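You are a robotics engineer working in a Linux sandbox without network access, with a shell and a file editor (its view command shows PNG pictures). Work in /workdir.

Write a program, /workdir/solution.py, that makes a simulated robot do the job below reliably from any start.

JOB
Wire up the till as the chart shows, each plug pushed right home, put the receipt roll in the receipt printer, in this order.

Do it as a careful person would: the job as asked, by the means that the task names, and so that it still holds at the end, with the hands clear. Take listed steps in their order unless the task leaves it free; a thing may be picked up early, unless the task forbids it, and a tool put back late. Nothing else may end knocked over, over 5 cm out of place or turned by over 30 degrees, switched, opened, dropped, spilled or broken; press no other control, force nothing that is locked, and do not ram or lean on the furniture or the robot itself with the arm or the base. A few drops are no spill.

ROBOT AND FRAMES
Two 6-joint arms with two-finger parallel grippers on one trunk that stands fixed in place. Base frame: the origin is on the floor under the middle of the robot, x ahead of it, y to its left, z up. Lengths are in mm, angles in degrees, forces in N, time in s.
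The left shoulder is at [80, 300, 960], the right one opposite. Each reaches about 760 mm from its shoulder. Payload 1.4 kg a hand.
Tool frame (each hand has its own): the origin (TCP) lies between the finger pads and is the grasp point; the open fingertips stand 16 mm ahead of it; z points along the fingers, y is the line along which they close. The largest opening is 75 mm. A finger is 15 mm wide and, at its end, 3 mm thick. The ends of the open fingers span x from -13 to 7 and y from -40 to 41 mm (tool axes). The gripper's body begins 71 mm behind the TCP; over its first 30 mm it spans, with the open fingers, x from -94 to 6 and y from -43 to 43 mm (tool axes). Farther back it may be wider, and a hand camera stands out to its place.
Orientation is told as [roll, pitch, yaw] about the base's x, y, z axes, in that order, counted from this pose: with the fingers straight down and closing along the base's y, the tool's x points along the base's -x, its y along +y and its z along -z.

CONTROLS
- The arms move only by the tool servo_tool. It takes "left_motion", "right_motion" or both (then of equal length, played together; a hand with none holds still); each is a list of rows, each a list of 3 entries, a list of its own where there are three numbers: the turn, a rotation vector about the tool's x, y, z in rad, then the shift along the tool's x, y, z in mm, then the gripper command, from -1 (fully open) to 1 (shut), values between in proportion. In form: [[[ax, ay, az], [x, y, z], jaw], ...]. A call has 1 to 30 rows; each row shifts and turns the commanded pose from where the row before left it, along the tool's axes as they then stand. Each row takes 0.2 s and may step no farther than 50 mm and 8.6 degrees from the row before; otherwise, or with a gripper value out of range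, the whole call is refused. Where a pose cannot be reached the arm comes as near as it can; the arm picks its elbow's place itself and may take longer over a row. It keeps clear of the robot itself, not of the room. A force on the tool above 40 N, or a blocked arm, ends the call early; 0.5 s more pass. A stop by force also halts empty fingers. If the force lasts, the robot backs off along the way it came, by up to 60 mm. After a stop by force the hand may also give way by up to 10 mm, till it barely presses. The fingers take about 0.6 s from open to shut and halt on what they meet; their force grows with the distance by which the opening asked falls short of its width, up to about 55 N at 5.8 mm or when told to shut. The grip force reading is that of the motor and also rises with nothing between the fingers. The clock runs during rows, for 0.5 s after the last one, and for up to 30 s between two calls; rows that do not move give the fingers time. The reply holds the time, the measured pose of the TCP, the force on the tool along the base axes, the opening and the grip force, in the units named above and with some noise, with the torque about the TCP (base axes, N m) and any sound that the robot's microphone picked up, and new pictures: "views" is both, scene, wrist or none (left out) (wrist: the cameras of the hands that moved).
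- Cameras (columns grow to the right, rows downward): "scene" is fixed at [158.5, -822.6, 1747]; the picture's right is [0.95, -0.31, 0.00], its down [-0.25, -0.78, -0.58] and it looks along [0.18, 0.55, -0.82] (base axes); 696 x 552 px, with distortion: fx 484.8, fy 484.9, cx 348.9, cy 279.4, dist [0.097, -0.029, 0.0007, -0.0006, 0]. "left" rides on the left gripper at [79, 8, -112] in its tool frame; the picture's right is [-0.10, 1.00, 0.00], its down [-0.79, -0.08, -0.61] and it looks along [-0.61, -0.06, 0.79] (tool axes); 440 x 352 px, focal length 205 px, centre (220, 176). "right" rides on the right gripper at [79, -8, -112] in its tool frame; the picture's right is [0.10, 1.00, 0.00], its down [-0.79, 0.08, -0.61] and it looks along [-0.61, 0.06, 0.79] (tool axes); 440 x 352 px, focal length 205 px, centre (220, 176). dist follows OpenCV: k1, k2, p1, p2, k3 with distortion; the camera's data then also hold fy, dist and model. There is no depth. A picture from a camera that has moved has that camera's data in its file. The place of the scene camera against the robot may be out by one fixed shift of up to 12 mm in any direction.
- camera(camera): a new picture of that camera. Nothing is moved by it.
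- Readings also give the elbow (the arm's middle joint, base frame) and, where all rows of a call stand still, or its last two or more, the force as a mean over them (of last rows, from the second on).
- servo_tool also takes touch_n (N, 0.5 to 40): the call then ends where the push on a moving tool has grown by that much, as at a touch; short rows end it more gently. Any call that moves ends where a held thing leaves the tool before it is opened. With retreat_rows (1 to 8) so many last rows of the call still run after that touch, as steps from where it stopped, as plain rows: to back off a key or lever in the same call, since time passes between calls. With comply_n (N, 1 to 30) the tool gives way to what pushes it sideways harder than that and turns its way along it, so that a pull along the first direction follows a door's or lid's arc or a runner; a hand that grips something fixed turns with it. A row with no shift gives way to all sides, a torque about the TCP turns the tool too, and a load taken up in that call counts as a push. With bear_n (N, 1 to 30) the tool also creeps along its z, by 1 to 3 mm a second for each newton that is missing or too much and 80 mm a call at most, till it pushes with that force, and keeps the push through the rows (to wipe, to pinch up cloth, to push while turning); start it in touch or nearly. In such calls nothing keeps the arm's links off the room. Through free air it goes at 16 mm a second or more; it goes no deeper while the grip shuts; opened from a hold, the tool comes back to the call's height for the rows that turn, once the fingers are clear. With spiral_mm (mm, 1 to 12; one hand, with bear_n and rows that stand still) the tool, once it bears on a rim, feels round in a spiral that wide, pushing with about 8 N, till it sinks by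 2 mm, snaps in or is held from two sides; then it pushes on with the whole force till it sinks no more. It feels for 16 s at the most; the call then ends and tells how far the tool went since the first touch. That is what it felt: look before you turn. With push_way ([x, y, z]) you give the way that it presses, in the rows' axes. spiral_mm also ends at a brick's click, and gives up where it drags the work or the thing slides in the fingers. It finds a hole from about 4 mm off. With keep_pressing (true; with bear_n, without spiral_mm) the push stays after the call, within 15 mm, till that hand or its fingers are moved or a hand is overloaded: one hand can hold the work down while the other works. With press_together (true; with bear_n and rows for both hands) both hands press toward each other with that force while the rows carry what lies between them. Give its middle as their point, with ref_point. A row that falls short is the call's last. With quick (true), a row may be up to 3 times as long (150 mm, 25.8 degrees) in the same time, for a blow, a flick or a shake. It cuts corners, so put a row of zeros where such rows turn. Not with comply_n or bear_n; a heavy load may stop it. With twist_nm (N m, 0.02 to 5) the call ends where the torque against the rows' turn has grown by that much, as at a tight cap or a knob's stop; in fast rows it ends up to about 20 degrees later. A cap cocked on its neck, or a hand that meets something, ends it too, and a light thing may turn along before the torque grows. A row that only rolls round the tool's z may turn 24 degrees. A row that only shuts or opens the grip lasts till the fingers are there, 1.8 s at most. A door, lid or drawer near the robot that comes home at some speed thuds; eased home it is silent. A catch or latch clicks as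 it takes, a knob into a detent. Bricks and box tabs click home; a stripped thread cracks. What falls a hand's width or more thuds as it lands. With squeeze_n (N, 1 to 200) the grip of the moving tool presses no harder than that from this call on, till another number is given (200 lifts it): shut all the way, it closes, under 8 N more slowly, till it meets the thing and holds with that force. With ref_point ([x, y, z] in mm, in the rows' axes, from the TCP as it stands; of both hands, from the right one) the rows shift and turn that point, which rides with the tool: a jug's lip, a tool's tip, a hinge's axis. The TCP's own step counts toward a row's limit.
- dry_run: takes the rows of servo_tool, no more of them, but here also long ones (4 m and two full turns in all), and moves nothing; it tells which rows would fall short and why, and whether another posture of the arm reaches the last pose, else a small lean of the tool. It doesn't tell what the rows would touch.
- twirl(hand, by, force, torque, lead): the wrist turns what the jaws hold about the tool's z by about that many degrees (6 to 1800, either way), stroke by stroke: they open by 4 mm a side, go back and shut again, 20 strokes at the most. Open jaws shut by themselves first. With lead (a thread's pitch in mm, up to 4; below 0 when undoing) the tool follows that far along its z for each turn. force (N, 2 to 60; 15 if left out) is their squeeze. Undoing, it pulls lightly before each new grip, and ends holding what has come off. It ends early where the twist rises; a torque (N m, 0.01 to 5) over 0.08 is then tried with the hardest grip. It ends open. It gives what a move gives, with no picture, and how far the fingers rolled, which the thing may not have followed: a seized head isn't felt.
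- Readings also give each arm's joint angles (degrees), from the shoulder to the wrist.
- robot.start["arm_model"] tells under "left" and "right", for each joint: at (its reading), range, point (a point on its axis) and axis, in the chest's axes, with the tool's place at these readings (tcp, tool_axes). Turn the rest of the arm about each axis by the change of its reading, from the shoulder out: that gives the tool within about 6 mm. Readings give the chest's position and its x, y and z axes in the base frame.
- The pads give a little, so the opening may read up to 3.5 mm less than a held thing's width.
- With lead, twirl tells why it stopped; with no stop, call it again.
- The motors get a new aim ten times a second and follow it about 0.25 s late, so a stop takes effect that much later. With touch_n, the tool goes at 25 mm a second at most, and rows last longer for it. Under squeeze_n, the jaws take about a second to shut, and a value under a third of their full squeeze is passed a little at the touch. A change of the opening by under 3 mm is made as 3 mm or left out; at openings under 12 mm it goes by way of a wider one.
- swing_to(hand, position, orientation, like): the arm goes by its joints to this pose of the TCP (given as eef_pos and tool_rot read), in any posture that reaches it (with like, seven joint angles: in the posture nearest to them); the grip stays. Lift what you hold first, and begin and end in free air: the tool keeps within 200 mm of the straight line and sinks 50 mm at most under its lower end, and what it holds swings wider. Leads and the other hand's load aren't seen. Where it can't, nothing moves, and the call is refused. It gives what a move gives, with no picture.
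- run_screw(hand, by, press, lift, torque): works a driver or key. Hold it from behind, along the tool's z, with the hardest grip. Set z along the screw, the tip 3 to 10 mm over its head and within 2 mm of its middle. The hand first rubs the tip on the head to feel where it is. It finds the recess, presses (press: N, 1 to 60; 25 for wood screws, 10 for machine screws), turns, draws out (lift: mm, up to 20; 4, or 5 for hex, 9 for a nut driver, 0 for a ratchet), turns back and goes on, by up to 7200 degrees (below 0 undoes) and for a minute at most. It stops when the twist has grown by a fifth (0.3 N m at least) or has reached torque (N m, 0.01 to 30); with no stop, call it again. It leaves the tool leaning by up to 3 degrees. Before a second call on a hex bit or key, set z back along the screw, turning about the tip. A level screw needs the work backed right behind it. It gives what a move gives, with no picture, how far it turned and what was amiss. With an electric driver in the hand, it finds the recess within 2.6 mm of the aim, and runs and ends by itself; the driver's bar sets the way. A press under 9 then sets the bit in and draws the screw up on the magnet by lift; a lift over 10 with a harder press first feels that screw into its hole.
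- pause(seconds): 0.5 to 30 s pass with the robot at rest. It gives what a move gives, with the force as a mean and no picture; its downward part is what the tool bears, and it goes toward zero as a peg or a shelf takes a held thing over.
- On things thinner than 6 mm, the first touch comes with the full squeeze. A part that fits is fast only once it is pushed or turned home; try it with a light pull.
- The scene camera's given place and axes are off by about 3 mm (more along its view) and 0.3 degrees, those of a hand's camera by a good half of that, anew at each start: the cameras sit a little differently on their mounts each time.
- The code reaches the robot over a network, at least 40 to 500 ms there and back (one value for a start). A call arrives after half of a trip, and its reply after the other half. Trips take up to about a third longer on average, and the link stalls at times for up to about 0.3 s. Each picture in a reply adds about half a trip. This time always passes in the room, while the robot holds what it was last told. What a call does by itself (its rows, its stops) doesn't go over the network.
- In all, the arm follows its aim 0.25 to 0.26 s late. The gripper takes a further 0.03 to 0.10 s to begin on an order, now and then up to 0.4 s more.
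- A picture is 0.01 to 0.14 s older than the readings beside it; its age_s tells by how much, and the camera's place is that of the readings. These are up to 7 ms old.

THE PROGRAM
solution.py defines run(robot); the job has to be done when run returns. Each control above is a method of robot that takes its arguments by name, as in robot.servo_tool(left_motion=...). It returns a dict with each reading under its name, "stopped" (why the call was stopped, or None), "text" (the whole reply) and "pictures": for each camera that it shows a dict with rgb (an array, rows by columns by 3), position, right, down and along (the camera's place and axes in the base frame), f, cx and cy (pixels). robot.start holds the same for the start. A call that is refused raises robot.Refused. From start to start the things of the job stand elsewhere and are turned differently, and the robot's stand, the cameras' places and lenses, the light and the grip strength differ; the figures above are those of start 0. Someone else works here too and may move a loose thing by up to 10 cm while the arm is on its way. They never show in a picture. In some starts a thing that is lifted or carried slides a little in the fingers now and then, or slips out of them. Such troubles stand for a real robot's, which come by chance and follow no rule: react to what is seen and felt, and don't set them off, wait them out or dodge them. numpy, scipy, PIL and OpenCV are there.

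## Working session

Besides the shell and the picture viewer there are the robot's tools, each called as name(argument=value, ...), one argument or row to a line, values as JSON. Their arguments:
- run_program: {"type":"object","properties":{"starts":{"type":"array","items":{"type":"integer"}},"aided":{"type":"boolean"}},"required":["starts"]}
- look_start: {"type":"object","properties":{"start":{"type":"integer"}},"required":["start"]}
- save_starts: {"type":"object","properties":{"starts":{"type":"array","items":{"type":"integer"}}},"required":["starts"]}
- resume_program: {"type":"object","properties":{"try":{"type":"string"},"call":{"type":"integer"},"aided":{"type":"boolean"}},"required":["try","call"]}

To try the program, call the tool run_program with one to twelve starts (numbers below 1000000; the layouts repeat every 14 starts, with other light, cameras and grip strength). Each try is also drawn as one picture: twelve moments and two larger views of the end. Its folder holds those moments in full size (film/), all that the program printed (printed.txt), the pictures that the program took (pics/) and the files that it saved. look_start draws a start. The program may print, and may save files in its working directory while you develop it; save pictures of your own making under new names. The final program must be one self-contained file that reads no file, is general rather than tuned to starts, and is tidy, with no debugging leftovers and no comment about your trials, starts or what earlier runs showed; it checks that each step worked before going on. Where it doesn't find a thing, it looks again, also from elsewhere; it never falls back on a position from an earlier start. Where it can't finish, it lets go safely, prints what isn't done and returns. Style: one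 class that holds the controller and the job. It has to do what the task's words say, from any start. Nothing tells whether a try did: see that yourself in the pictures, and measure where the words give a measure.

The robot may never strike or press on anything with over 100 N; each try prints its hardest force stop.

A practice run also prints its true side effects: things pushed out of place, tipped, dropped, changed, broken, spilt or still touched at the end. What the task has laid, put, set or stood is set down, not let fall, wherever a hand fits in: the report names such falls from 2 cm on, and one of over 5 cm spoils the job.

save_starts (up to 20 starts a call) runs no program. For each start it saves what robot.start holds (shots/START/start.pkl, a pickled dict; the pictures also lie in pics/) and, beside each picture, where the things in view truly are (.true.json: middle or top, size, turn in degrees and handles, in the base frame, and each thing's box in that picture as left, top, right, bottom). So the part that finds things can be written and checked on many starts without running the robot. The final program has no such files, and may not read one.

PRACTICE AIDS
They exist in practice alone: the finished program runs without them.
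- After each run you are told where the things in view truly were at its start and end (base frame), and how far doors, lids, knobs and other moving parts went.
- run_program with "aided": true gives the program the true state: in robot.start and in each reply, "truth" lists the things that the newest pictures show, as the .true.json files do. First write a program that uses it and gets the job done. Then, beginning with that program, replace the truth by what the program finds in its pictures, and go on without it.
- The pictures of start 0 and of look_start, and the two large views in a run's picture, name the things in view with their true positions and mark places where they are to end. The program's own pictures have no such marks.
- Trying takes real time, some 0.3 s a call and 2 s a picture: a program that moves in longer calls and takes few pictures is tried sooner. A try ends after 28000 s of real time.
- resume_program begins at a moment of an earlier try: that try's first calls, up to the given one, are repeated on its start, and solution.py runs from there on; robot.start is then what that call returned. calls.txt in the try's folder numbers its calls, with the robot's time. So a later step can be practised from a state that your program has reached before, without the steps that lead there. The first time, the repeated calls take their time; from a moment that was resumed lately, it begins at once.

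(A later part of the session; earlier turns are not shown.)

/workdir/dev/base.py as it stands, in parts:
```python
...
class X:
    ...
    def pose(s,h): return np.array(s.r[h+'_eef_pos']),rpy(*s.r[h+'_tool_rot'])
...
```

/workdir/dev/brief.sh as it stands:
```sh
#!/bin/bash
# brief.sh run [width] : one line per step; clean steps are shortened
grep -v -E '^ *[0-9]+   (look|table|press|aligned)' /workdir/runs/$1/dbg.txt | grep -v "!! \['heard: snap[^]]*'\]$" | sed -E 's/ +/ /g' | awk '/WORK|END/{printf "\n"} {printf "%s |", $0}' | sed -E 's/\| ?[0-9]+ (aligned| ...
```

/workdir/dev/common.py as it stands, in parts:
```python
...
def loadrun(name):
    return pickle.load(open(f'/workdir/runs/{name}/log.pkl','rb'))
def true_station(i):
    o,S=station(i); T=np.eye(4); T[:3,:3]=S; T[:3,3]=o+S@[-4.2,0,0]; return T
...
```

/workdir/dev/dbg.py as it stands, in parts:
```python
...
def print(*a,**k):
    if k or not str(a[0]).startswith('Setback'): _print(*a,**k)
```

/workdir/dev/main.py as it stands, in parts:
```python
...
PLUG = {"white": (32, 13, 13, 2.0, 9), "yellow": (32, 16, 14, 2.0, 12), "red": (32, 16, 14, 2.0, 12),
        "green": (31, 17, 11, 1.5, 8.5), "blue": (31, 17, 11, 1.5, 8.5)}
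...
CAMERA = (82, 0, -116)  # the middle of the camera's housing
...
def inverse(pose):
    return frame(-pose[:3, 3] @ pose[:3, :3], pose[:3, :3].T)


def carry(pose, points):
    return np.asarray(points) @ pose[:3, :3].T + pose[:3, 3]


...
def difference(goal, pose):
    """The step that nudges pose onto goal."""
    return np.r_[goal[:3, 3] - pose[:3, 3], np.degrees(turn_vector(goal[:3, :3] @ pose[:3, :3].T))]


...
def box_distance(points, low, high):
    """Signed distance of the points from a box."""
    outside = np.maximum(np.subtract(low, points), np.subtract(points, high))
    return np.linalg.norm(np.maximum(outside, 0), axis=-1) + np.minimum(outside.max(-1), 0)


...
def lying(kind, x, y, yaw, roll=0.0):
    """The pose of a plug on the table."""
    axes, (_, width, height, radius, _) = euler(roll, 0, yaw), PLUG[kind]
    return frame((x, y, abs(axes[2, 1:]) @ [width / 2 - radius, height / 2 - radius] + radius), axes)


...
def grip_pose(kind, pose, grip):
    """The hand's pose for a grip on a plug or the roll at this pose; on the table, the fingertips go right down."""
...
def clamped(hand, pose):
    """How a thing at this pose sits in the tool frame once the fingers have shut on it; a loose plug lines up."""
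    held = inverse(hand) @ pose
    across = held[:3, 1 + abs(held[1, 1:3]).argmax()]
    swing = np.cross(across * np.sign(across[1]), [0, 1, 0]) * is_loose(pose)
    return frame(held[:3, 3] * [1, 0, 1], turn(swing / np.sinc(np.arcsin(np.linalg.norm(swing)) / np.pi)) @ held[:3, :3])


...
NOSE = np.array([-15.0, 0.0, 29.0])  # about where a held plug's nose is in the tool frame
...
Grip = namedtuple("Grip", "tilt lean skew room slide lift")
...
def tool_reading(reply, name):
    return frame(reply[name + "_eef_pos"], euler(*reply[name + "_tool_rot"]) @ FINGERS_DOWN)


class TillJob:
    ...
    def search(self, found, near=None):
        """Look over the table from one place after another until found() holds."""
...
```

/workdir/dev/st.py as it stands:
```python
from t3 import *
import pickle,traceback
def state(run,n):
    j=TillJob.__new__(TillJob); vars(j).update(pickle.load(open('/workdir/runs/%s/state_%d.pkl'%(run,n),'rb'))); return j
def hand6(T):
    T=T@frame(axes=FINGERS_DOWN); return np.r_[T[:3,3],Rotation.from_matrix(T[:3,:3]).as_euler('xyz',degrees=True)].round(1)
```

run_program(
  starts=[9,23,37,51],
  aided=true,
)

```text
start 9: the program ran to its end; ended at 4972 s after 1705 calls; force stops 2, the hardest at 40 N; side effects: till lead blue a on the floor; till lead blue b on the floor; picture: runs/029_start9/film.png
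truly, at the start (base frame, mm): white lead middle [303.0, 418.0, 744.0]; white plug middle [393.0, 269.0, 746.0], turned -146.0 degrees; white plug middle [222.0, 572.0, 746.0], turned 30.0 degrees; yellow lead middle [284.0, 453.0, 743.0]; yellow plug middle [433.0, 362.0, 747.0], turned -122.0 degrees; yellow plug middle [136.0, 546.0, 747.0], turned 55.0 degrees; red lead middle [571.0, 170.0, 743.0]; red plug middle [447.0, 295.0, 747.0], turned 45.0 degrees; red plug middle [694.0, 46.0, 747.0], turned -135.0 degrees; green lead middle [472.0, 138.0, 743.0]; green plug middle [339.0, 250.0, 745.0], turned 50.0 degrees; green plug middle [605.0, 27.0, 745.0], turned -130.0 degrees; blue lead middle [573.0, 72.0, 743.0]; blue plug middle [471.0, 214.0, 745.0], turned 34.0 degrees; blue plug middle [664.0, -74.0, 745.0], turned -146.0 degrees; receipt roll middle [159.0, 619.0, 769.0], turned 45.0 degrees
truly, at the end (base frame, mm): white lead middle [301.0, 452.0, 799.0]; white plug middle [409.0, 409.0, 843.0], turned -164.0 degrees; white plug middle [244.0, 574.0, 770.0], turned 140.0 degrees; yellow lead middle [372.0, 300.0, 766.0]; yellow plug middle [444.0, 375.0, 842.0], turned -48.0 degrees; yellow plug middle [387.0, 167.0, 747.0], turned 175.0 degrees; red lead middle [455.0, 245.0, 784.0]; red plug middle [481.0, 340.0, 843.0], turned -45.0 degrees; red plug middle [524.0, 297.0, 780.0], turned -45.0 degrees; green lead middle [599.0, 53.0, 775.0]; green plug middle [625.0, 194.0, 780.0], turned 135.0 degrees; green plug middle [652.0, -79.0, 745.0], turned 51.0 degrees; blue lead middle [690.0, -233.0, 3.0]; blue plug middle [573.0, -112.0, 5.0], turned 36.0 degrees; receipt roll middle [159.0, 619.0, 769.0], turned 45.0 degrees; receipt printer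 top [368.0, 552.0, 780.0], turned -45.0 degrees
Not done: no plug is home in the receipt printer socket; no plug is home in the till CARDS socket; no plug is home in the scanner socket; no plug is home in the till SCANNER socket; the roll is not in the printer.

start 23: the program ran to its end; ended at 2444 s after 844 calls; force stops 1, the hardest at 40 N; side effects: none; picture: runs/029_start23/film.png
truly, at the start (base frame, mm): white lead middle [303.0, 418.0, 744.0]; white plug middle [393.0, 269.0, 746.0], turned -146.0 degrees; white plug middle [222.0, 572.0, 746.0], turned 30.0 degrees; yellow lead middle [284.0, 453.0, 743.0]; yellow plug middle [433.0, 362.0, 747.0], turned -122.0 degrees; yellow plug middle [136.0, 546.0, 747.0], turned 55.0 degrees; red lead middle [571.0, 170.0, 743.0]; red plug middle [447.0, 295.0, 747.0], turned 45.0 degrees; red plug middle [694.0, 46.0, 747.0], turned -135.0 degrees; green lead middle [472.0, 138.0, 743.0]; green plug middle [339.0, 250.0, 745.0], turned 50.0 degrees; green plug middle [605.0, 27.0, 745.0], turned -130.0 degrees; blue lead middle [573.0, 72.0, 743.0]; blue plug middle [471.0, 214.0, 745.0], turned 34.0 degrees; blue plug middle [664.0, -74.0, 745.0], turned -146.0 degrees; receipt roll middle [159.0, 619.0, 769.0], turned 45.0 degrees
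truly, at the end (base frame, mm): white lead middle [291.0, 479.0, 798.0]; white plug middle [243.0, 575.0, 770.0], turned -53.0 degrees; white plug middle [409.0, 410.0, 843.0], turned 25.0 degrees; yellow lead middle [317.0, 390.0, 795.0]; yellow plug middle [446.0, 375.0, 843.0], turned -45.0 degrees; yellow plug middle [319.0, 502.0, 780.0], turned -45.0 degrees; red lead middle [469.0, 238.0, 793.0]; red plug middle [481.0, 340.0, 843.0], turned -45.0 degrees; red plug middle [523.0, 297.0, 780.0], turned -45.0 degrees; green lead middle [500.0, 199.0, 798.0]; green plug middle [624.0, 194.0, 780.0], turned -45.0 degrees; green plug middle [515.0, 303.0, 843.0], turned -45.0 degrees; blue lead middle [580.0, 158.0, 805.0]; blue plug middle [702.0, 116.0, 780.0], turned 134.0 degrees; blue plug middle [551.0, 268.0, 843.0], turned -45.0 degrees; receipt roll middle [366.0, 550.0, 804.0], turned 45.0 degrees
The till is wired up and the roll is in the printer.

start 37: the program ran to its end; ended at 4042 s after 1273 calls; force stops 2, the hardest at 40 N; side effects: none; picture: runs/029_start37/film.png
truly, at the start (base frame, mm): white lead middle [303.0, 418.0, 744.0]; white plug middle [393.0, 269.0, 746.0], turned -146.0 degrees; yellow lead middle [284.0, 453.0, 743.0]; yellow plug middle [433.0, 362.0, 747.0], turned -122.0 degrees; yellow plug middle [136.0, 546.0, 747.0], turned 55.0 degrees; red lead middle [571.0, 170.0, 743.0]; red plug middle [447.0, 295.0, 747.0], turned 45.0 degrees; red plug middle [694.0, 46.0, 747.0], turned -135.0 degrees; green lead middle [472.0, 138.0, 743.0]; green plug middle [339.0, 250.0, 745.0], turned 50.0 degrees; green plug middle [605.0, 27.0, 745.0], turned -130.0 degrees; blue lead middle [573.0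, 72.0, 743.0]; blue plug middle [471.0, 214.0, 745.0], turned 34.0 degrees; blue plug middle [664.0, -74.0, 745.0], turned -146.0 degrees; receipt roll middle [159.0, 619.0, 769.0], turned 45.0 degrees
truly, at the end (base frame, mm): white lead middle [575.0, 134.0, 745.0]; white plug middle [665.0, 8.0, 749.0], turned -24.0 degrees; white plug middle [465.0, 241.0, 750.0], turned 99.0 degrees; yellow lead middle [332.0, 377.0, 797.0]; yellow plug middle [446.0, 375.0, 843.0], turned -45.0 degrees; yellow plug middle [319.0, 502.0, 780.0], turned 135.0 degrees; red lead middle [449.0, 257.0, 780.0]; red plug middle [481.0, 340.0, 843.0], turned -45.0 degrees; red plug middle [523.0, 297.0, 780.0], turned -45.0 degrees; green lead middle [497.0, 202.0, 794.0]; green plug middle [623.0, 194.0, 780.0], turned -50.0 degrees; green plug middle [515.0, 303.0, 843.0], turned -45.0 degrees; blue lead middle [595.0, 23.0, 742.0]; blue plug middle [693.0, 86.0, 745.0], turned -39.0 degrees; blue plug middle [512.0, -53.0, 665.0], turned 108.0 degrees; receipt roll middle [159.0, 619.0, 769.0], turned 45.0 degrees
Not done: no plug is home in the power supply socket; no plug is home in the till POWER socket; no plug is home in the till SCANNER socket; the roll is not in the printer.

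start 51: the program ran to its end; ended at 5149 s after 1691 calls; force stops 1, the hardest at 40 N; side effects: till lead white a on the floor; till lead white b on the floor; till lead yellow a on the floor; till lead yellow b on the floor; picture: runs/029_start51/film.png
truly, at the start (base frame, mm): white lead middle [303.0, 418.0, 744.0]; white plug middle [393.0, 269.0, 746.0], turned -146.0 degrees; white plug middle [222.0, 572.0, 746.0], turned 30.0 degrees; yellow lead middle [284.0, 453.0, 743.0]; yellow plug middle [433.0, 362.0, 747.0], turned -122.0 degrees; yellow plug middle [136.0, 546.0, 747.0], turned 55.0 degrees; red lead middle [571.0, 170.0, 743.0]; red plug middle [447.0, 295.0, 747.0], turned 45.0 degrees; red plug middle [694.0, 46.0, 747.0], turned -135.0 degrees; green lead middle [472.0, 138.0, 743.0]; green plug middle [339.0, 250.0, 745.0], turned 50.0 degrees; green plug middle [605.0, 27.0, 745.0], turned -130.0 degrees; blue lead middle [573.0, 72.0, 743.0]; blue plug middle [471.0, 214.0, 745.0], turned 34.0 degrees; blue plug middle [664.0, -74.0, 745.0], turned -146.0 degrees; receipt roll middle [159.0, 619.0, 769.0], turned 45.0 degrees
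truly, at the end (base frame, mm): white lead middle [299.0, -18.0, 14.0]; white plug middle [411.0, -20.0, 14.0], turned 154.0 degrees; white plug middle [281.0, 92.0, 10.0], turned -54.0 degrees; yellow lead middle [326.0, 84.0, 10.0]; yellow plug middle [272.0, -4.0, 14.0], turned 162.0 degrees; yellow plug middle [411.0, 14.0, 9.0], turned 152.0 degrees; red lead middle [418.0, 299.0, 787.0]; red plug middle [480.0, 340.0, 843.0], turned -47.0 degrees; red plug middle [522.0, 298.0, 780.0], turned -49.0 degrees; green lead middle [533.0, 75.0, 767.0]; green plug middle [624.0, 194.0, 780.0], turned -45.0 degrees; green plug middle [595.0, -18.0, 745.0], turned 74.0 degrees; blue lead middle [586.0, 183.0, 811.0]; blue plug middle [550.0, 268.0, 843.0], turned 135.0 degrees; blue plug middle [700.0, 117.0, 780.0], turned -51.0 degrees; receipt roll middle [159.0, 619.0, 769.0], turned 45.0 degrees
Not done: no plug is home in the receipt printer socket; no plug is home in the till PRINTER socket; no plug is home in the power supply socket; no plug is home in the till POWER socket; no plug is home in the till CARDS socket; the roll is not in the printer.
```

```bash
cd /workdir; for s in 23 9; do echo "== $s"; dev/brief.sh 029_start$s 400 | sed -E 's/LAY \(([^)]*)\) \[[^]]*\]/LAY \1/g; s/SHIFT None None/NOSH/g; s/; the commanded pose[^]]*//g; s/ \(the readings are from after the stop\)//g; s/ l-?0 / /; s/ k0 / /; s/ r22 / /; s/ u0\)/)/; s/ [0-9]+ (SB|LAY|SHIFT|NOSH|!!)/ \1/g' | cut -c1-200 | head -36; done
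```

```text
== 23

 20 printer : l yellow (-102 301 7/101) (t14 s-13) w15.0 LAY -135 -121 7/-75 HOME |
 48 PRINTER : l yellow (-101 -95 6/-50)  w15.0 HOME SHIFT (-137 -145 6/-40) 0 |
 74 power supply : l white (-187 -25 6/-40) (t0 s0) w12.0 |
 89 power supply : l white (-163 -136 6/-21) (t27 s-7) w12.2 LAY -110 -265 6/-75 HOME SHIFT (-70 -280 6/-71) 0 |
 117 power supply : l white (-98 -250 7/-71)R36 (t20 l34 s0 u7.15) SB the fingers missed |
 131 power supply : l white (-91 -245 7/-74) (t20 s-7) w12.2 !! ['stopped in row 9 (left hand): the arm was blocked (hand on something outside)] !! ['stopped in row 9 (left hand): the arm was blocked 
 200 power supply : l white (-89 -207 6/-24) (t27 s-7) w12.2 HOME |
 236 drawer : l red (-70 -448 5/-87) (t48.5 s-7) w15.0 LAY -110 -374 7/-75 HOME |
 266 DRAWER : l red (-85 -413 7/-60)  w15.0 HOME SHIFT (-173 -381 6/-86) 0 |
 294 card reader : l green (-148 -411 6/-86) (t35 s0 u6.05) w16.2 |
 311 card reader : l green (-172 -387 5/-82)  w15.8 LAY -110 -414 6/-75 HOME |
 338 card reader : l green (-98 -390 5/-69)  w15.8 HOME NOSH SHIFT (-195 -240 6/-161) 0 NOSH SHIFT (-195 -239 6/-159) 0 |
 370 scanner : l blue (-111 -179 6/81) (t0 k180 s0 u6.05) w16.0 !! ['heard: pop'] out inf 0.26 out inf 0.20 out inf 0.34 SHIFT (-70 -267 6/20) 0 |
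 405 CARDS : l green (-127 -117 6/50) (t20 k-20 s0 u6.05) w15.8 |
 421 CARDS : l green (-78 -248 6/0)  w15.8 HOME |
 445 scanner : l blue (-160 -498 6/-112) (t48.5 k12 s-10) !! ['stopped in row 7 (left hand): the force on the tool passed its limit at 40 N] SB the arm was stopped (stopped in row 7 (left hand): the f
 451 scanner : l blue (-160 -502 7/-115) (t48.5 l9 k12 r12 s-3) w15.7 LAY -150 -442 6/-75 !! ['heard: thud', 'stopped in row 11 (left hand): the held thing left the tool] SB the blue slipped out of th
 466 scanner : l blue (-168 -464 6/-114) (t48.5 s-10) w15.7 LAY -135 -450 6/-75 HOME |
 492 scanner : l blue (-16 -200 103/0) (t48.5 l-30 s-3) w18.9 !! ['heard: pop'] out 2.29 0.70 HOME out 2.20 1.00 out 2.12 1.00 |
 535 check : l red (-18 -100 103/0)  w15.0 M !! ['heard: pop'] HOME NOSH |
 577 SCANNER : l blue (-16 -415 40/0) (t48.5 l-30 s-3) w19.0 !! ['heard: pop'] LAY -135 -450 6/-75 HOME |
 627 scanner : l blue (-16 -200 103/0) (t48.5 l-30 s-3) w18.9 !! ['heard: pop'] HOME NOSH |
 673 SCANNER : l blue (-16 -415 40/0) (t48.5 l-30 s-3) w18.7 !! ['heard: pop'] LAY -135 -450 6/-75 HOME |
 721 scanner : l blue (-16 -200 103/0) (t48.5 l-30 s-7) w18.9 !! ['heard: pop'] HOME |
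 768 SCANNER : l blue (-117 -429 6/-17) (t43 k-12 s-10) w15.8 SB there is no free way |
 783 SCANNER : l blue (-100 -442 6/-31) (t48.5 r12 s-3) w15.8 HOME |
 825 roll (-46 324 31/-0) w57.0 843 BAY ok 0.93 |
 844 END 2444.10 real 1671 cpu 423 {'power supply': 3, 'card reader': 1, 'scanner': 3, 'SCANNER': 4, 'blue': 2} |

== 9

 20 printer : l yellow (-102 303 7/101) (t14 s-13) SB has moved |
 22 printer : l yellow (-111 291 5/99) (t14 s-13) w14.9 LAY -135 -121 7/-75 HOME |
 52 PRINTER : l yellow (-101 -119 7/-60) (t43 r12 s-7) w14.9 HOME SHIFT (-140 -130 6/-46) 0 |
 79 power supply : l white (-165 -40 6/-16) (t20 s0) w12.0 |
 94 power supply : l white (-156 -117 6/-23) (t27 s-7) w12.0 LAY -110 -265 6/-75 HOME SHIFT (-151 -195 6/-85) 0 |
 121 power supply : l white (-101 -255 7/-85) (t20 s0 u7.15) w12.0 SHIFT (-193 -228 6/-112) 0 |
 137 power supply : l white (-143 -198 7/-82) (t0 s0 u7.15) w15.8 SHIFT (-159 -204 6/-108) 0 |
 153 power supply : l white (-184 -234 7/-108) (t20 k20 s0 u7.15) SB has moved |
 155 power supply : l white (-193 -243 8/-106) (t20 s-13) w12.2 !! ['stopped in row 13 (left hand): the arm was blocked (hand on something outside)] M SB sits askew in the fingers |
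 198 power supply : l white (-142 -196 6/-40) (t20 s-10) SB lies tipped |
 200 power supply : l white (-16 -0 103/0) (t43 s-7) w12.0 !! ['heard: pop'] LAY -135 -251 6/-75 HOME |
 236 power supply : l white (-173 -190 6/-158) (t20 s-7) w12.0 !! ['heard: pop'] M SB sits askew in the fingers !! ['heard: pop'] out 2.98 0.71 out inf 0.07 out inf 0.05 out inf 0.02 out inf 0.02 out 
 297 PRINTER : l yellow (-85 -170 7/-66) (t43 r12 s-3) SB is not where it was SHIFT (-151 -107 7/-102) 0 |
 305 PRINTER : l yellow (-101 -167 7/-72) (t20 s0 u7.7) SB has moved SHIFT (-149 -85 7/-73) 0 |
 307 PRINTER : l yellow (-99 -175 8/-73)P29 (t0 s0 u7.7) SB has moved |
 309 PRINTER : l yellow (-101 -169 6/-72) (t43 r12 s-3) w14.9 HOME SHIFT (-145 -157 6/-160) 0 |
 335 power supply : l white (-95 23 7/170) (t35 k180 s0 u7.15) w11.8 !! ['heard: pop'] out inf 0.15 out inf 0.15 out inf 0.19 SHIFT (-141 13 7/66) 0 |
 358 printer : l yellow (-166 -47 7/66) (t20 k180 r12 s0 u7.7) w14.9 |
 375 printer : l yellow (-141 20 6/55) (t14 s-13) w14.9 !! ['stopped in row 13 (left hand): the arm was blocked] !! ['stopped in row 12 (left hand): the arm was blocked (hand on something outside)] !!
 431 printer : l yellow (-138 15 6/32) (t14 k-12 s-13) w15.1 !! ['stopped in row 12 (left hand): the arm was blocked] !! ['stopped in row 12 (left hand): the arm was blocked] !! ['stopped in row 13 (l
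 486 printer : l yellow (-134 8 6/39) (t14 r12 s-13) SB the fingers missed |
 498 printer : l yellow (-16 -50 103/0) (t48.5 s-7) w15.1 !! ['heard: pop'] LAY -135 -301 7/-75 HOME SHIFT (-83 -20 7/52) 0 |
 533 printer : l yellow (-58 -80 7/52) (t35 l-10 r12 s0 u7.7) SB is not where it was |
 537 printer : l yellow (-63 -310 6/-48) (t14 k12 s-13) SB lies on another face than it seemed to NOSH |
 548 printer : l yellow (-16 -50 103/0) (t43 s-7) w14.9 !! ['heard: pop'] LAY -135 -301 7/-75 HOME |
 582 printer : l yellow (-172 -329 7/-97)R23 (t14 l14 r12 s-10) SB lies tipped |
 584 printer : l yellow (-178 -333 8/-96) (t14 r12 s-13) SB lies on another face than it seemed to NOSH |
 596 printer : l yellow (-16 -50 103/0) (t48.5 s-3) w14.9 !! ['heard: pop'] LAY -135 -301 7/-75 HOME |
 629 printer : l yellow (-96 -317 7/-62) (t14 s-13) SB lies on another face than it seemed to SHIFT (-122 -322 7/-92) 145.00 |
 640 printer : r yellow (-97 -322 8/-62)R90 (t0 l-34 k160 r12 s0) SB is not where it was |
 648 power supply : l white (-180 -124 6/-112) (t27 s-7) SB the fingers missed |
 661 power supply : l white (-179 -127 7/-113) (t27 k-12 s-7) SB the fingers missed |
 674 power supply : l white (-175 -130 6/-119) (t27 s-7) w12.2 LAY -135 -16 6/-75 M M M !! ['stopped in row 9 (left hand): the arm was blocked] !! ['stopped in row 9 (left hand): the arm was blocked] 
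 778 POWER : l white (-130 225 7/120) (t20 s0) w12.0 |
 795 POWER : l white (-128 247 6/-60) (t43 k12 s-3) w12.0 M HOME |
```

```bash
cd /workdir/dev && cat > est9.py <<'EOF'
from st import *
import sys
for run in sys.argv[1:]:
    i=int(run.split('start')[1]); T=true_station(i); L=[e for e in loadrun(run) if e[0]=='view' and e[1]['marks']>1]
    for arm in ('left','right'):
        V=[e for e in L if e[1]['arm']==arm]
        if not V: continue
        D=[]
        for _,d,r in V:
            nom=tool_reading(r,arm); true=T@d['hand']
            D.append(np.r_[difference(true,nom),carry(true,CAMERA)-carry(nom,CAMERA)])
        D=np.array(D); print(run,arm,len(V),'true-nominal tcp,rot,cam',D.mean(0).round(1),'sd',D.std(0).round(0))
    print('   till est-true',[difference(L[k][1]['till'],T)[[0,1,5]].round(1) for k in (min(5,len(L)-1),len(L)//3,-1)])
EOF
python est9.py 029_start23 029_start9 029_start37 029_start51 027_start182 027_start183 027_start184 027_start185 2>&1 | cut -c1-200; grep -h -o -E "LAY \([-0-9]+ [-0-9]+" ../runs/02[347]_*/dbg.txt | sort | uniq -c | sort -rn | awk '{printf "%s:%s,%s  ", $1,$3,$4}'
```

```text
029_start23 left 178 true-nominal tcp,rot,cam [  4.4   3.2 -12.9   0.9   5.5   1.4  10.8   0.2  -4.2] sd [4. 9. 5. 2. 1. 0. 4. 6. 6.]
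029_start23 right 3 true-nominal tcp,rot,cam [-3.5 -0.   0.1  1.8  2.4 -3.4 -8.4  4.7  0.8] sd [1. 0. 0. 0. 0. 0. 2. 1. 1.]
   till est-true [array([-22. ,   9.9,   1.9]), array([-29. ,  11.5,   2.5]), array([-26.2,   1.8,   0.8])]
029_start9 left 340 true-nominal tcp,rot,cam [ 2.7  2.2 -9.9  1.1  5.5  1.3 10.4 -1.3 -1. ] sd [ 4. 10.  5.  3.  1.  0.  5.  7.  4.]
029_start9 right 6 true-nominal tcp,rot,cam [-4.8  0.4  1.7  1.9  2.  -3.8 -7.9  5.4  2.4] sd [3. 2. 2. 0. 1. 1. 6. 2. 3.]
   till est-true [array([-20.1,   9.8,   2.1]), array([-23.4,  -4.1,  -0.4]), array([-21.1,  -3.2,  -0.3])]
029_start37 left 282 true-nominal tcp,rot,cam [ 4.   2.8 -9.5  0.9  5.3  1.7 11.2 -0.5 -2.2] sd [3. 9. 6. 2. 1. 0. 4. 7. 5.]
029_start37 right 9 true-nominal tcp,rot,cam [-2.1 -2.2  2.4  1.8  1.5 -3.6 -4.9  3.5  3.2] sd [2. 1. 2. 0. 1. 1. 4. 3. 2.]
   till est-true [array([-31.7,  15.8,   2.7]), array([-24.9,   0.4,   0.2]), array([-29.7,  12.4,   2.6])]
029_start51 left 299 true-nominal tcp,rot,cam [  3.6   2.8 -11.8   0.9   5.4   1.8  10.6  -0.9  -3.9] sd [3. 8. 5. 2. 1. 0. 4. 6. 5.]
029_start51 right 6 true-nominal tcp,rot,cam [-0.7 -1.9  0.3  1.6  1.9 -3.9 -2.4  3.4  1.6] sd [1. 1. 1. 0. 1. 1. 5. 1. 2.]
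   till est-true [array([-20.9,   8.3,   1.7]), array([-25.1,  -3.6,  -0.5]), array([-27.1,  11.1,   2.5])]
027_start182 left 9 true-nominal tcp,rot,cam [-1.5 -6.6  5.6 -0.1 -2.3 -1.7 -3.2 -2.7  0.2] sd [2. 2. 1. 0. 0. 0. 1. 2. 1.]
027_start182 right 59 true-nominal tcp,rot,cam [ 1.4  1.3 -2.  -1.6  1.2 -1.3  2.4  5.9  0.5] sd [1. 3. 2. 1. 1. 1. 1. 2. 2.]
   till est-true [array([ -3. , -12.3,  -1.5]), array([ -1.9, -15.6,  -1.6]), array([ -1.6, -16.3,  -1.7])]
027_start183 left 10 true-nominal tcp,rot,cam [-3.5 -6.4  3.6 -2.4 -1.6 -1.4 -5.3 -1.   0.3] sd [2. 2. 2. 0. 1. 0. 1. 2. 2.]
027_start183 right 51 true-nominal tcp,rot,cam [-0.2  0.2  1.9  1.2 -0.8 -0.3 -1.  -0.1  0.2] sd [1. 1. 2. 0. 0. 0. 1. 1. 1.]
   till est-true [array([ 6.7, -6.7, -1. ]), array([ 5.7, -8.5, -1.2]), array([ 5.9, -8.9, -1.2])]
027_start184 left 19 true-nominal tcp,rot,cam [ 3.1  3.9 -2.8  2.2  0.1  0.6  3.1  0.3 -2.3] sd [1. 1. 1. 0. 0. 0. 1. 1. 1.]
027_start184 right 54 true-nominal tcp,rot,cam [ 2.   0.7 -0.3 -0.3  0.2 -1.8  1.9  5.1  0.2] sd [1. 1. 1. 1. 1. 0. 2. 2. 1.]
   till est-true [array([-5.4,  2.6,  0.3]), array([-5. ,  1.2,  0.2]), array([-4.3,  1.7,  0.3])]
027_start185 left 29 true-nominal tcp,rot,cam [ 2.7  3.7 -2.6  1.2  0.5  0.2  3.   2.3 -1. ] sd [2. 1. 2. 0. 0. 0. 1. 1. 1.]
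027_start185 right 61 true-nominal tcp,rot,cam [ 0.2 -0.4  1.5  0.3 -1.  -1.2 -1.   2.1 -0.6] sd [1. 1. 1. 0. 0. 0. 1. 1. 1.]
   till est-true [array([-2.6,  3.3,  0.4]), array([-1.5,  2.6,  0.4]), array([-2.6,  4.9,  0.6])]
32:(-135,-666  29:(-135,-556  19:(-166,1  14:(-135,-411  10:(-175,6  9:(-135,-121  8:(-110,-424  4:(-135,-71  3:(-175,259  3:(-166,-54  3:(-150,-402  3:(-135,-21  2:(-175,-389  2:(-166,-104  2:(-155,370  2:(-150,-352  2:(-135,-16  2:(-110,-570  1:(-175,69  1:(-175,-99  1:(-166,-394  1:(-155,320  1:(-155,-60  1:(-150,-8  1:(-150,-62  1:(-150,-112  1:(-135,331  1:(-135,-361  1:(-135,-301  1:(-110,-374  1:(-110,-30  
```

```bash
cd /workdir && cat > dev/b2.sh <<'EOF'
#!/bin/bash
# b2.sh run [width] [first] [last]: brief.sh, shortened further
/workdir/dev/brief.sh $1 600 | sed -E 's/LAY \(([^)]*)\) \[[^]]*\]/LAY \1/g; s/SHIFT None None/NOSH/g; s/; the commanded pose[^]]*//g; s/ \(the readings are from after the stop\)//g; s/ l-?0 / /; s/ k0 / /; s/ r22 / /; s/ u0\)/)/; s/ [0-9]+ (SB|LAY|SHIFT|NOSH|!!)/ \1/g; s/stopped in row [0-9]+ \((left|right) hand\): //g; s/the arm was //g; s/hand on something //g; s/!! \[.([^]]*)\]/<\1>/g; s/heard: //g; s/the force on the tool passed its limit at//g; s/lies on another face than it seemed to/otherface/g; s/ \|$//; s/<(left|right) : row [0-9]+ \(row [0-9]+: the arm can.t take that pose[^>]*>/<posture>/g; s/( out inf [0-9.]+)+/ OUT/g' | grep -v '^$' | cut -c1-${2:-170} | sed -n "${3:-1},${4:-25}p"
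EOF
chmod +x dev/b2.sh; for s in 37 51; do echo "== $s"; dev/b2.sh 029_start$s 190 1 22; done
```

```text
== 37
 20 printer : l yellow (-108 288 7/100) (t14 s-13) w15.0 LAY -135 -121 7/-75 HOME
 51 PRINTER : l yellow (-135 -128 6/-73) (t43 k12 s-3) w15.0 HOME NOSH SHIFT (-195 18 6/-104) 0 NOSH SHIFT (-195 17 6/-101) 0
 76 power supply : l white (-153 17 6/-71) (t0 s0) w12.0
 90 power supply : l white (-193 18 6/-97) (t27 k-12 s-7) w12.0 LAY -110 -265 6/-75 HOME SHIFT (-108 -270 6/-66) 0
 119 power supply : l white (-133 -210 7/-66) (t20 k20 s0 u7.15) w12.0 SHIFT (-134 -229 6/-76) 0
 135 power supply : l white (-109 -259 8/-76) (t35 r12 s0 u7.15) SB lies tipped
 137 power supply : l white (-109 -258 10/-76)R-24 (t27 l-15 k12 r12 s-7) w12.0 <pop'> HOME OUT
 183 POWER : l white (-131 80 7/-96) (t43 k12 s-3) SB lies tipped
 185 POWER : l white (-130 79 10/-96)R28P6 (t35 l12 r12 s-3) < 40 N> SB stopped ( 40 N
 196 POWER : l white (-131 73 8/-96)R32 (t0 l10 r12 s0) w12.0 <pop'> OUT out 2.29 1.00
 226 printer : l yellow (-79 93 7/26) (t14 r12 s-13) w15.0 HOME SHIFT (-195 22 6/-123) 0
 253 POWER : l white (-123 82 6/-123) (t0 k180 s0) w12.0 <pop'> <pop'> <pop'> SHIFT (-195 2 6/-143) 0
 275 POWER : l white (-108 2 7/-143) (t35 k180 s0) <thud'> SB has moved OUT SHIFT (-123 -100 7/-54) 0
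 297 printer : l yellow (-123 -100 7/-24)R27 (t20 l18 s0) w15.0
 311 printer : l yellow (-119 -94 7/-42) (t14 s-13) SB lies tipped
 313 printer : l yellow (-127 -136 6/4) (t14 s-13) w15.0 LAY -135 -121 7/-75 <blocked (outside)> <blocked (outside)> <blocked (outside)> !! ['blocked (outs
 372 printer : l yellow (-83 -47 7/-24) (t14 s-13) SB lies tipped
 374 printer : l yellow (-83 -49 9/-23)R51 (t14 l35 s-13) w15.0 LAY -135 -121 7/-75 <blocked> M <blocked> M <blocked> M HOME SHIFT (-111 -132 7/-90) 0
 452 PRINTER : l yellow (-86 -132 7/-60) (t20 s0 u7.7) SB the fingers missed
 467 PRINTER : l yellow (-97 -115 7/-58)  SB lies tipped
 469 PRINTER : l yellow (-97 -117 9/-58)R21 (t43 l12 s-3) < 40 N> w14.7 HOME SHIFT (-195 -259 6/-157) 0
 495 power supply : l white (-95 -229 7/173)R-25 (t20 l26 k180 s0) SB lies tipped SHIFT (-195 -259 6/-155) 0
== 51
 20 printer : l yellow (-105 300 7/101) (t14 s-13) w15.0 LAY -135 -121 7/-75 <blocked> <blocked> <blocked (outside)> <blocked (outside)> !! ['st
 71 PRINTER : l yellow (-110 -122 6/-63) (t43 k-12 s-3) w15.2 HOME NOSH SHIFT (-195 11 6/-118) 0 NOSH SHIFT (-195 9 6/-117) 0
 98 power supply : l white (-178 9 6/-87) (t0 k160 s0) w12.0
 112 power supply : l white (-198 7 7/-110) (t27 s-7) < 40 N> SB stopped ( 40 N
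 122 power supply : l white (-201 4 5/-113) (t27 s-7) SB the fingers missed
 134 power supply : l white (-200 4 7/-106) (t20 s-10) w12.0 LAY -110 -265 6/-75 M SB sits askew in the fingers
 170 power supply : l white (-74 -216 6/-1) (t27 k-12 s-7) w12.0 LAY -110 -265 6/-75 <blocked> <blocked> HOME
 201 power supply : l white (-16 -0 103/0) (t43 s-10) w12.0 <pop'> LAY -110 -265 6/-75 HOME
 241 power supply : l white (-109 -239 7/-70) (t27 r12 s-7) w12.0 <pop'> <blocked> <blocked> M <left : row 3 (row 3: the arm would meet the robot's body; short by 5.0 mm and 1.0 degrees)"> <
 319 POWER : l white (-119 75 7/-85)  w12.0 M M M M M M SB did not go into the POWER socket SHIFT (-195 27 6/-107) 0
 424 POWER : l white (-190 27 6/-77) (t0 k-20 s0) w12.0 SHIFT (-195 -1 6/-92) 0
 438 POWER : l white (-197 29 7/-92) (t0 r12 s0 u7.15) w12.0 SHIFT (-195 11 6/-118) 0
 452 POWER : l white (-189 11 6/-88) (t0 s0 u7.15) w12.0 SHIFT (-195 20 6/-119) 0
 466 POWER : l white (-194 20 7/-89) (t0 k160 r12 s0) w12.0 SHIFT (-195 24 6/-118) 0
 481 POWER : l white (-192 24 7/-88) (t0 r12 s0 u7.15) w12.0 SHIFT (-195 236 6/119) 0
 495 POWER : l white (-194 26 7/89) (t0 k180 s0 u7.15) w12.0 <left : row 6 (row 6: the arm would meet the robot's body; short by 29.0 mm and 5.0 degrees)"> SB stopped (out of reach) SHIFT (-
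 507 POWER : l white (-126 114 7/-141) (t0 k180 s0) <thud'> SB the white slipped out of the fingers SHIFT (-195 21 6/-122) 0
 512 POWER : l white (-199 21 7/148) (t0 l18 k200 s0) w12.0 SHIFT (-195 5 6/-92) 0
 526 POWER : l white (-186 5 7/-62) (t0 l-10 s0) w12.0 SHIFT (-195 4 6/-119) 0
 540 POWER : l white (-181 4 7/-59) (t0 s0 u7.15) SB lies tipped SHIFT (-195 3 6/-119) 0
 542 POWER : l white (-184 3 7/-59)R21 (t0 l18 k20 s0 u7.15) SB lies tipped
 544 POWER : l white (-16 235 30/0) (t35 s-3) w12.0 <left : row 3 (row 3: the arm would meet the robot's body; short by 6.0 mm and 1.0 degrees)", 'pop'> HOME SHIFT (-195 5 6/-91) 0
```

```bash
cd /workdir/dev && cat > hits.py <<'EOF'
from st import *
import sys,re
for run in sys.argv[1:]:
    T=true_station(int(run.split('start')[1])); L=loadrun(run); n=0; k=0
    j=TillJob(SimpleNamespace(start=L[0][2]))
    for e in L:
        if e[0] in('servo_tool','swing_to','camera'):
            n+=1; r=e[2]; t=r['text']
            if 'passed its limit' in t or "robot's body" in t:
                arm='left' if 'left_motion' in e[1] else 'right'; h=tool_reading(r,arm); cam=carry(h,CAMERA)
                why=re.search(r"passed its limit at \d+|short by [^)]*|on the robot's body",t)[0]
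                print(run[-7:],n,why,'hand',hand6(inverse(T)@h).round().astype(int),'cam',cam.round().astype(int),'d',box_distance(cam,(-80,-420,790),(160,420,850)).round(),box_distance(cam,(-80,-345,0),(105,345,1000)).round(),'F',np.round(r[arm+'_force']).astype(int),'el',round(r[arm+'_joint angles'][3])); k+=1
                if k>7: break
EOF
python hits.py 029_start9 029_start23 029_start37 029_start51 026_start9 | cut -c1-170; python - <<'EOF'
from st import *
for tilt,sl in((43,-3),(48.5,-10),(35,-7),(20,-13)):
    for k in('yellow','green'):
        P=lying(k,0,0,0); ih=clamped(grip_pose(k,P,Grip(tilt,0,0,22,sl,0)),P); n=carry(ih,(PLUG[k][0]/2+PLUG[k][4],0,0)); print(tilt,sl,k,n.round(1),'off line',((NOSE-n)@ih[:3,2]).round(1))
EOF
```

```text
_start9 757 short by 11.0 mm and 2.0 degrees hand [-32 264  50   3 -32  -1] cam [122 491 844] d 71.0 146.0 F [ 6  9 -4] el 143
_start9 759 short by 13.0 mm and 3.0 degrees hand [-75 256  36   1 -23  -1] cam [101 464 852] d 44.0 119.0 F [ 3  4 -1] el 144
_start9 1093 passed its limit at 40 hand [-195 -411   23   32    3  -67] cam [479 -34 865] d 319.0 374.0 F [-4  0  1] el 21
_start9 1173 passed its limit at 40 hand [-206 -503   34    0  -50  -73] cam [507 -12 785] d 347.0 402.0 F [12 -9 -4] el 31
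start23 164 short by 20.0 mm and 4.0 degrees hand [-23 264  50   3 -32  -2] cam [127 497 844] d 77.0 154.0 F [ 4 12 -3] el 141
start23 166 short by 6.0 mm and 1.0 degrees hand [-76 254  33   1 -22  -1] cam [102 464 849] d 44.0 119.0 F [ 2  2 -2] el 144
start23 191 short by 4.0 mm and 1.0 degrees hand [-24 264  50   3 -33  -2] cam [126 497 842] d 77.0 153.0 F [ 5 12 -3] el 142
start23 449 passed its limit at 40 hand [-164 -473   25    2  -50 -106] cam [567  93 778] d 407.0 462.0 F [11 -4  0] el 32
start37 194 passed its limit at 40 hand [-121   96   36   24  -31 -109] cam [170 495 825] d 76.0 164.0 F [-1 -1  6] el 165
start37 477 passed its limit at 40 hand [-109 -111   41   20  -48  -73] cam [284 295 793] d 124.0 179.0 F [-2  0  4] el 152
start51 120 passed its limit at 40 hand [-208   17   28    6  -31 -117] cam [210 406 825] d 50.0 121.0 F [-2  0  4] el 162
start51 276 short by 5.0 mm and 1.0 degrees hand [-25 265  59   4 -36  -3] cam [122 495 844] d 75.0 151.0 F [ 6 11 -6] el 145
start51 278 short by 27.0 mm and 6.0 degrees hand [-72 257  42   1 -27  -2] cam [ 98 465 847] d 45.0 120.0 F [ 2  2 -2] el 148
start51 504 short by 29.0 mm and 5.0 degrees hand [-186  132   47    4   -4  -80] cam [118 429 896] d 47.0 85.0 F [ 4  1 -3] el 159
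start51 555 short by 6.0 mm and 1.0 degrees hand [-40 264  51   4 -39  -4] cam [110 483 828] d 63.0 138.0 F [3 4 0] el 152
start51 603 short by 5.0 mm and 1.0 degrees hand [-50 259  46   3 -37  -4] cam [105 476 829] d 56.0 131.0 F [1 2 0] el 152
_start9 91 short by 3.0 mm and 6.0 degrees hand [-200   16  161  -11  -21  -35] cam [149 293 977] d 127.0 44.0 F [ 5 -2  2] el 142
_start9 93 short by 2.0 mm and 4.0 degrees hand [-198   17  161  -11  -22  -37] cam [149 297 976] d 126.0 44.0 F [ 4 -2  2] el 142
_start9 95 short by 2.0 mm and 4.0 degrees hand [-198   17  161  -10  -22  -38] cam [149 300 976] d 126.0 44.0 F [ 4 -1  2] el 142
_start9 97 short by 2.0 mm and 5.0 degrees hand [-197   18  161  -10  -22  -39] cam [149 303 976] d 126.0 44.0 F [ 4 -1  1] el 142
_start9 99 short by 1.0 mm and 4.0 degrees hand [-195   19  162   -9  -23  -41] cam [149 307 975] d 125.0 44.0 F [ 5 -1  2] el 142
_start9 108 passed its limit at 40 hand [-189   20   28   10  -45 -112] cam [201 422 790] d 41.0 124.0 F [-1  1  4] el 163
_start9 115 passed its limit at 57 hand [-84 246  98  -4 -41   6] cam [ 94 435 871] d 26.0 90.0 F [2 4 0] el 158
_start9 129 passed its limit at 40 hand [-88 290  37   9 -49 -20] cam [ 34 489 791] d 69.0 144.0 F [-2 -1  4] el 163
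43 -3 yellow [-19.6   0.   30.2] off line -2.3
43 -3 green [-15.7   0.   28.6] off line -0.8
48.5 -10 yellow [-22.1   0.   37.4] off line 0.2
48.5 -10 green [-18.3   0.   35.4] off line 1.7
35 -7 yellow [-25.8   0.   29.3] off line -6.0
35 -7 green [-21.7   0.   28.2] off line -4.5
20 -13 yellow [-36.2   0.   23. ] off line -12.9
20 -13 green [-31.9   0.   23. ] off line -11.4
```

```bash
cd /workdir && ls && wc -l src/*.py && cat build.sh && diff -r src src_v5 | head -150
```

```text
__pycache__
build.sh
dev
pics
runs
shots
solution.py
src
src_v1
src_v2
src_v3
src_v4
src_v5
start0
   278 src/a_model.py
    90 src/b_scene.py
   147 src/c_marks.py
   220 src/d_plugs.py
   410 src/e_core.py
   742 src/f_job.py
  1887 total
#!/bin/bash
# build.sh [extra dev file]: src/*.py -> dev/main.py ; solution.py = main + dbg + extra ; "final" = main only
cd /workdir; cat src/*.py > dev/main.py
if [ "$1" = final ]; then cp dev/main.py solution.py; else cat dev/main.py dev/dbg.py dev/$1 > solution.py; fi
python -m py_compile solution.py
diff -r src/e_core.py src_v5/e_core.py
17c17
< PUSHING_ELBOW, PICKING_ELBOW = 45, 38  # degrees that the elbow has to stay bent for a push, and for a grip
---
> PUSHING_ELBOW = 45  # degrees that the elbow has to stay bent for a push
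149c149
<         if arm.held and not arm.held.known:
---
>         if arm.held:
344c344
<                     or box_distance(carry(tool, CAMERA), TRUNK[:, 0], TRUNK[:, 1]).min() < 35 + margin / 2.5
---
>                     or box_distance(carry(tool, CAMERA), TRUNK[:, 0], TRUNK[:, 1]).min() < 35 + margin / 2
diff -r src/f_job.py src_v5/f_job.py
132,133c132
<                 if self.joints_for(arm, hand)[2] > PICKING_ELBOW:
<                     yield cost, grip
---
>                 yield cost, grip
299,300c298
<         arm.held, thing.in_camera, thing.width = thing, thing.gripped, arm.width
<         thing.sightings, thing.known, thing.cant = [], False, 0
---
>         arm.held, thing.in_camera, thing.width, thing.sightings, thing.cant = thing, thing.gripped, arm.width, [], 0
372c370
<         """Lift a loose lead clear of the others and lay it so that its far end is easy to take next.
---
>         """Lift a loose lead clear of the others and lay it so that its far end is easy to take next; False if it can't be.
374,376c372,373
<         The best side for that is the right, where no leads hang yet. Gives the socket for the held end:
<         this one, unless the far end is much better off with the lead the other way round."""
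<         plug, rated = arm.held, []
---
>         The best side for that is the right, where no leads hang yet."""
>         plug, goal = arm.held, SOCKETS[socket][1][1]
379,381c376,378
<         firsts = [socket] + [fellow(socket)] * (self.seat_cost(arm, fellow(socket), plug.kind, self.in_hand(arm)) is not None)
<         for first, side, x, slack in product(firsts, (1, -1), (-135, -150, -110, -166), (0, 50, 100)):
<             place = lying(plug.kind, x, SOCKETS[first][1][1] + side * (325 + 0.55 * x - slack), side * 75)
---
>         rated, second = [], fellow(socket) if self.in_reach(fellow(socket)) else socket
>         for side, x, slack in product((1, -1), (-135, -150, -110, -166), (0, 50, 100)):
>             place = lying(plug.kind, x, goal + side * (325 + 0.55 * x - slack), side * 75)
383,388c380,384
<                     + 60 * self.under_loop(place[:3, 3]) + 60 * (side > 0) + 35 * (first != socket))
<             rated.append((cost, first, place))
<         for _, first, far.pose in sorted(rated, key=lambda item: item[0]):
<             second = fellow(first) if self.in_reach(fellow(first)) else first
<             way = self.plan_grip(far, far.pose, second) and self.laying_way(arm, first, far.pose)
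<             if way:
---
>                     + 60 * self.under_loop(place[:3, 3]) + 60 * (side > 0))
>             rated.append((cost, place))
>         for _, far.pose in sorted(rated, key=lambda item: item[0]):
>             way = self.laying_way(arm, socket, far.pose)
>             if way and self.plan_grip(far, far.pose, second):
394,395c390,391
<                 return first
<         return socket
---
>                 return True
>         return False
451d446
<             plug.known = False
537c532,533
<         self.plug_in(arm, self.lay_out(arm, socket))
---
>         self.lay_out(arm, socket)
>         self.plug_in(arm, socket)
542d537
<         plug.known = True  # the socket has placed it in the fingers more exactly than a picture would
544,548c539
<         try:
<             self.plug_in(arm, socket)
<         except Setback:
<             self.plug_in(arm, fellow(socket))
<             raise
---
>         self.plug_in(arm, socket)
569c560,563
<             self.plug_in(arm, self.lay_out(arm, socket) if self.anchor(plug) is None else socket)
---
>             if self.anchor(plug) is None and not self.lay_out(arm, socket):
>                 if self.seat_cost(arm, fellow(socket), plug.kind, self.in_hand(arm)) is not None and self.lay_out(arm, fellow(socket)):
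>                     socket = fellow(socket)
>             self.plug_in(arm, socket)
```

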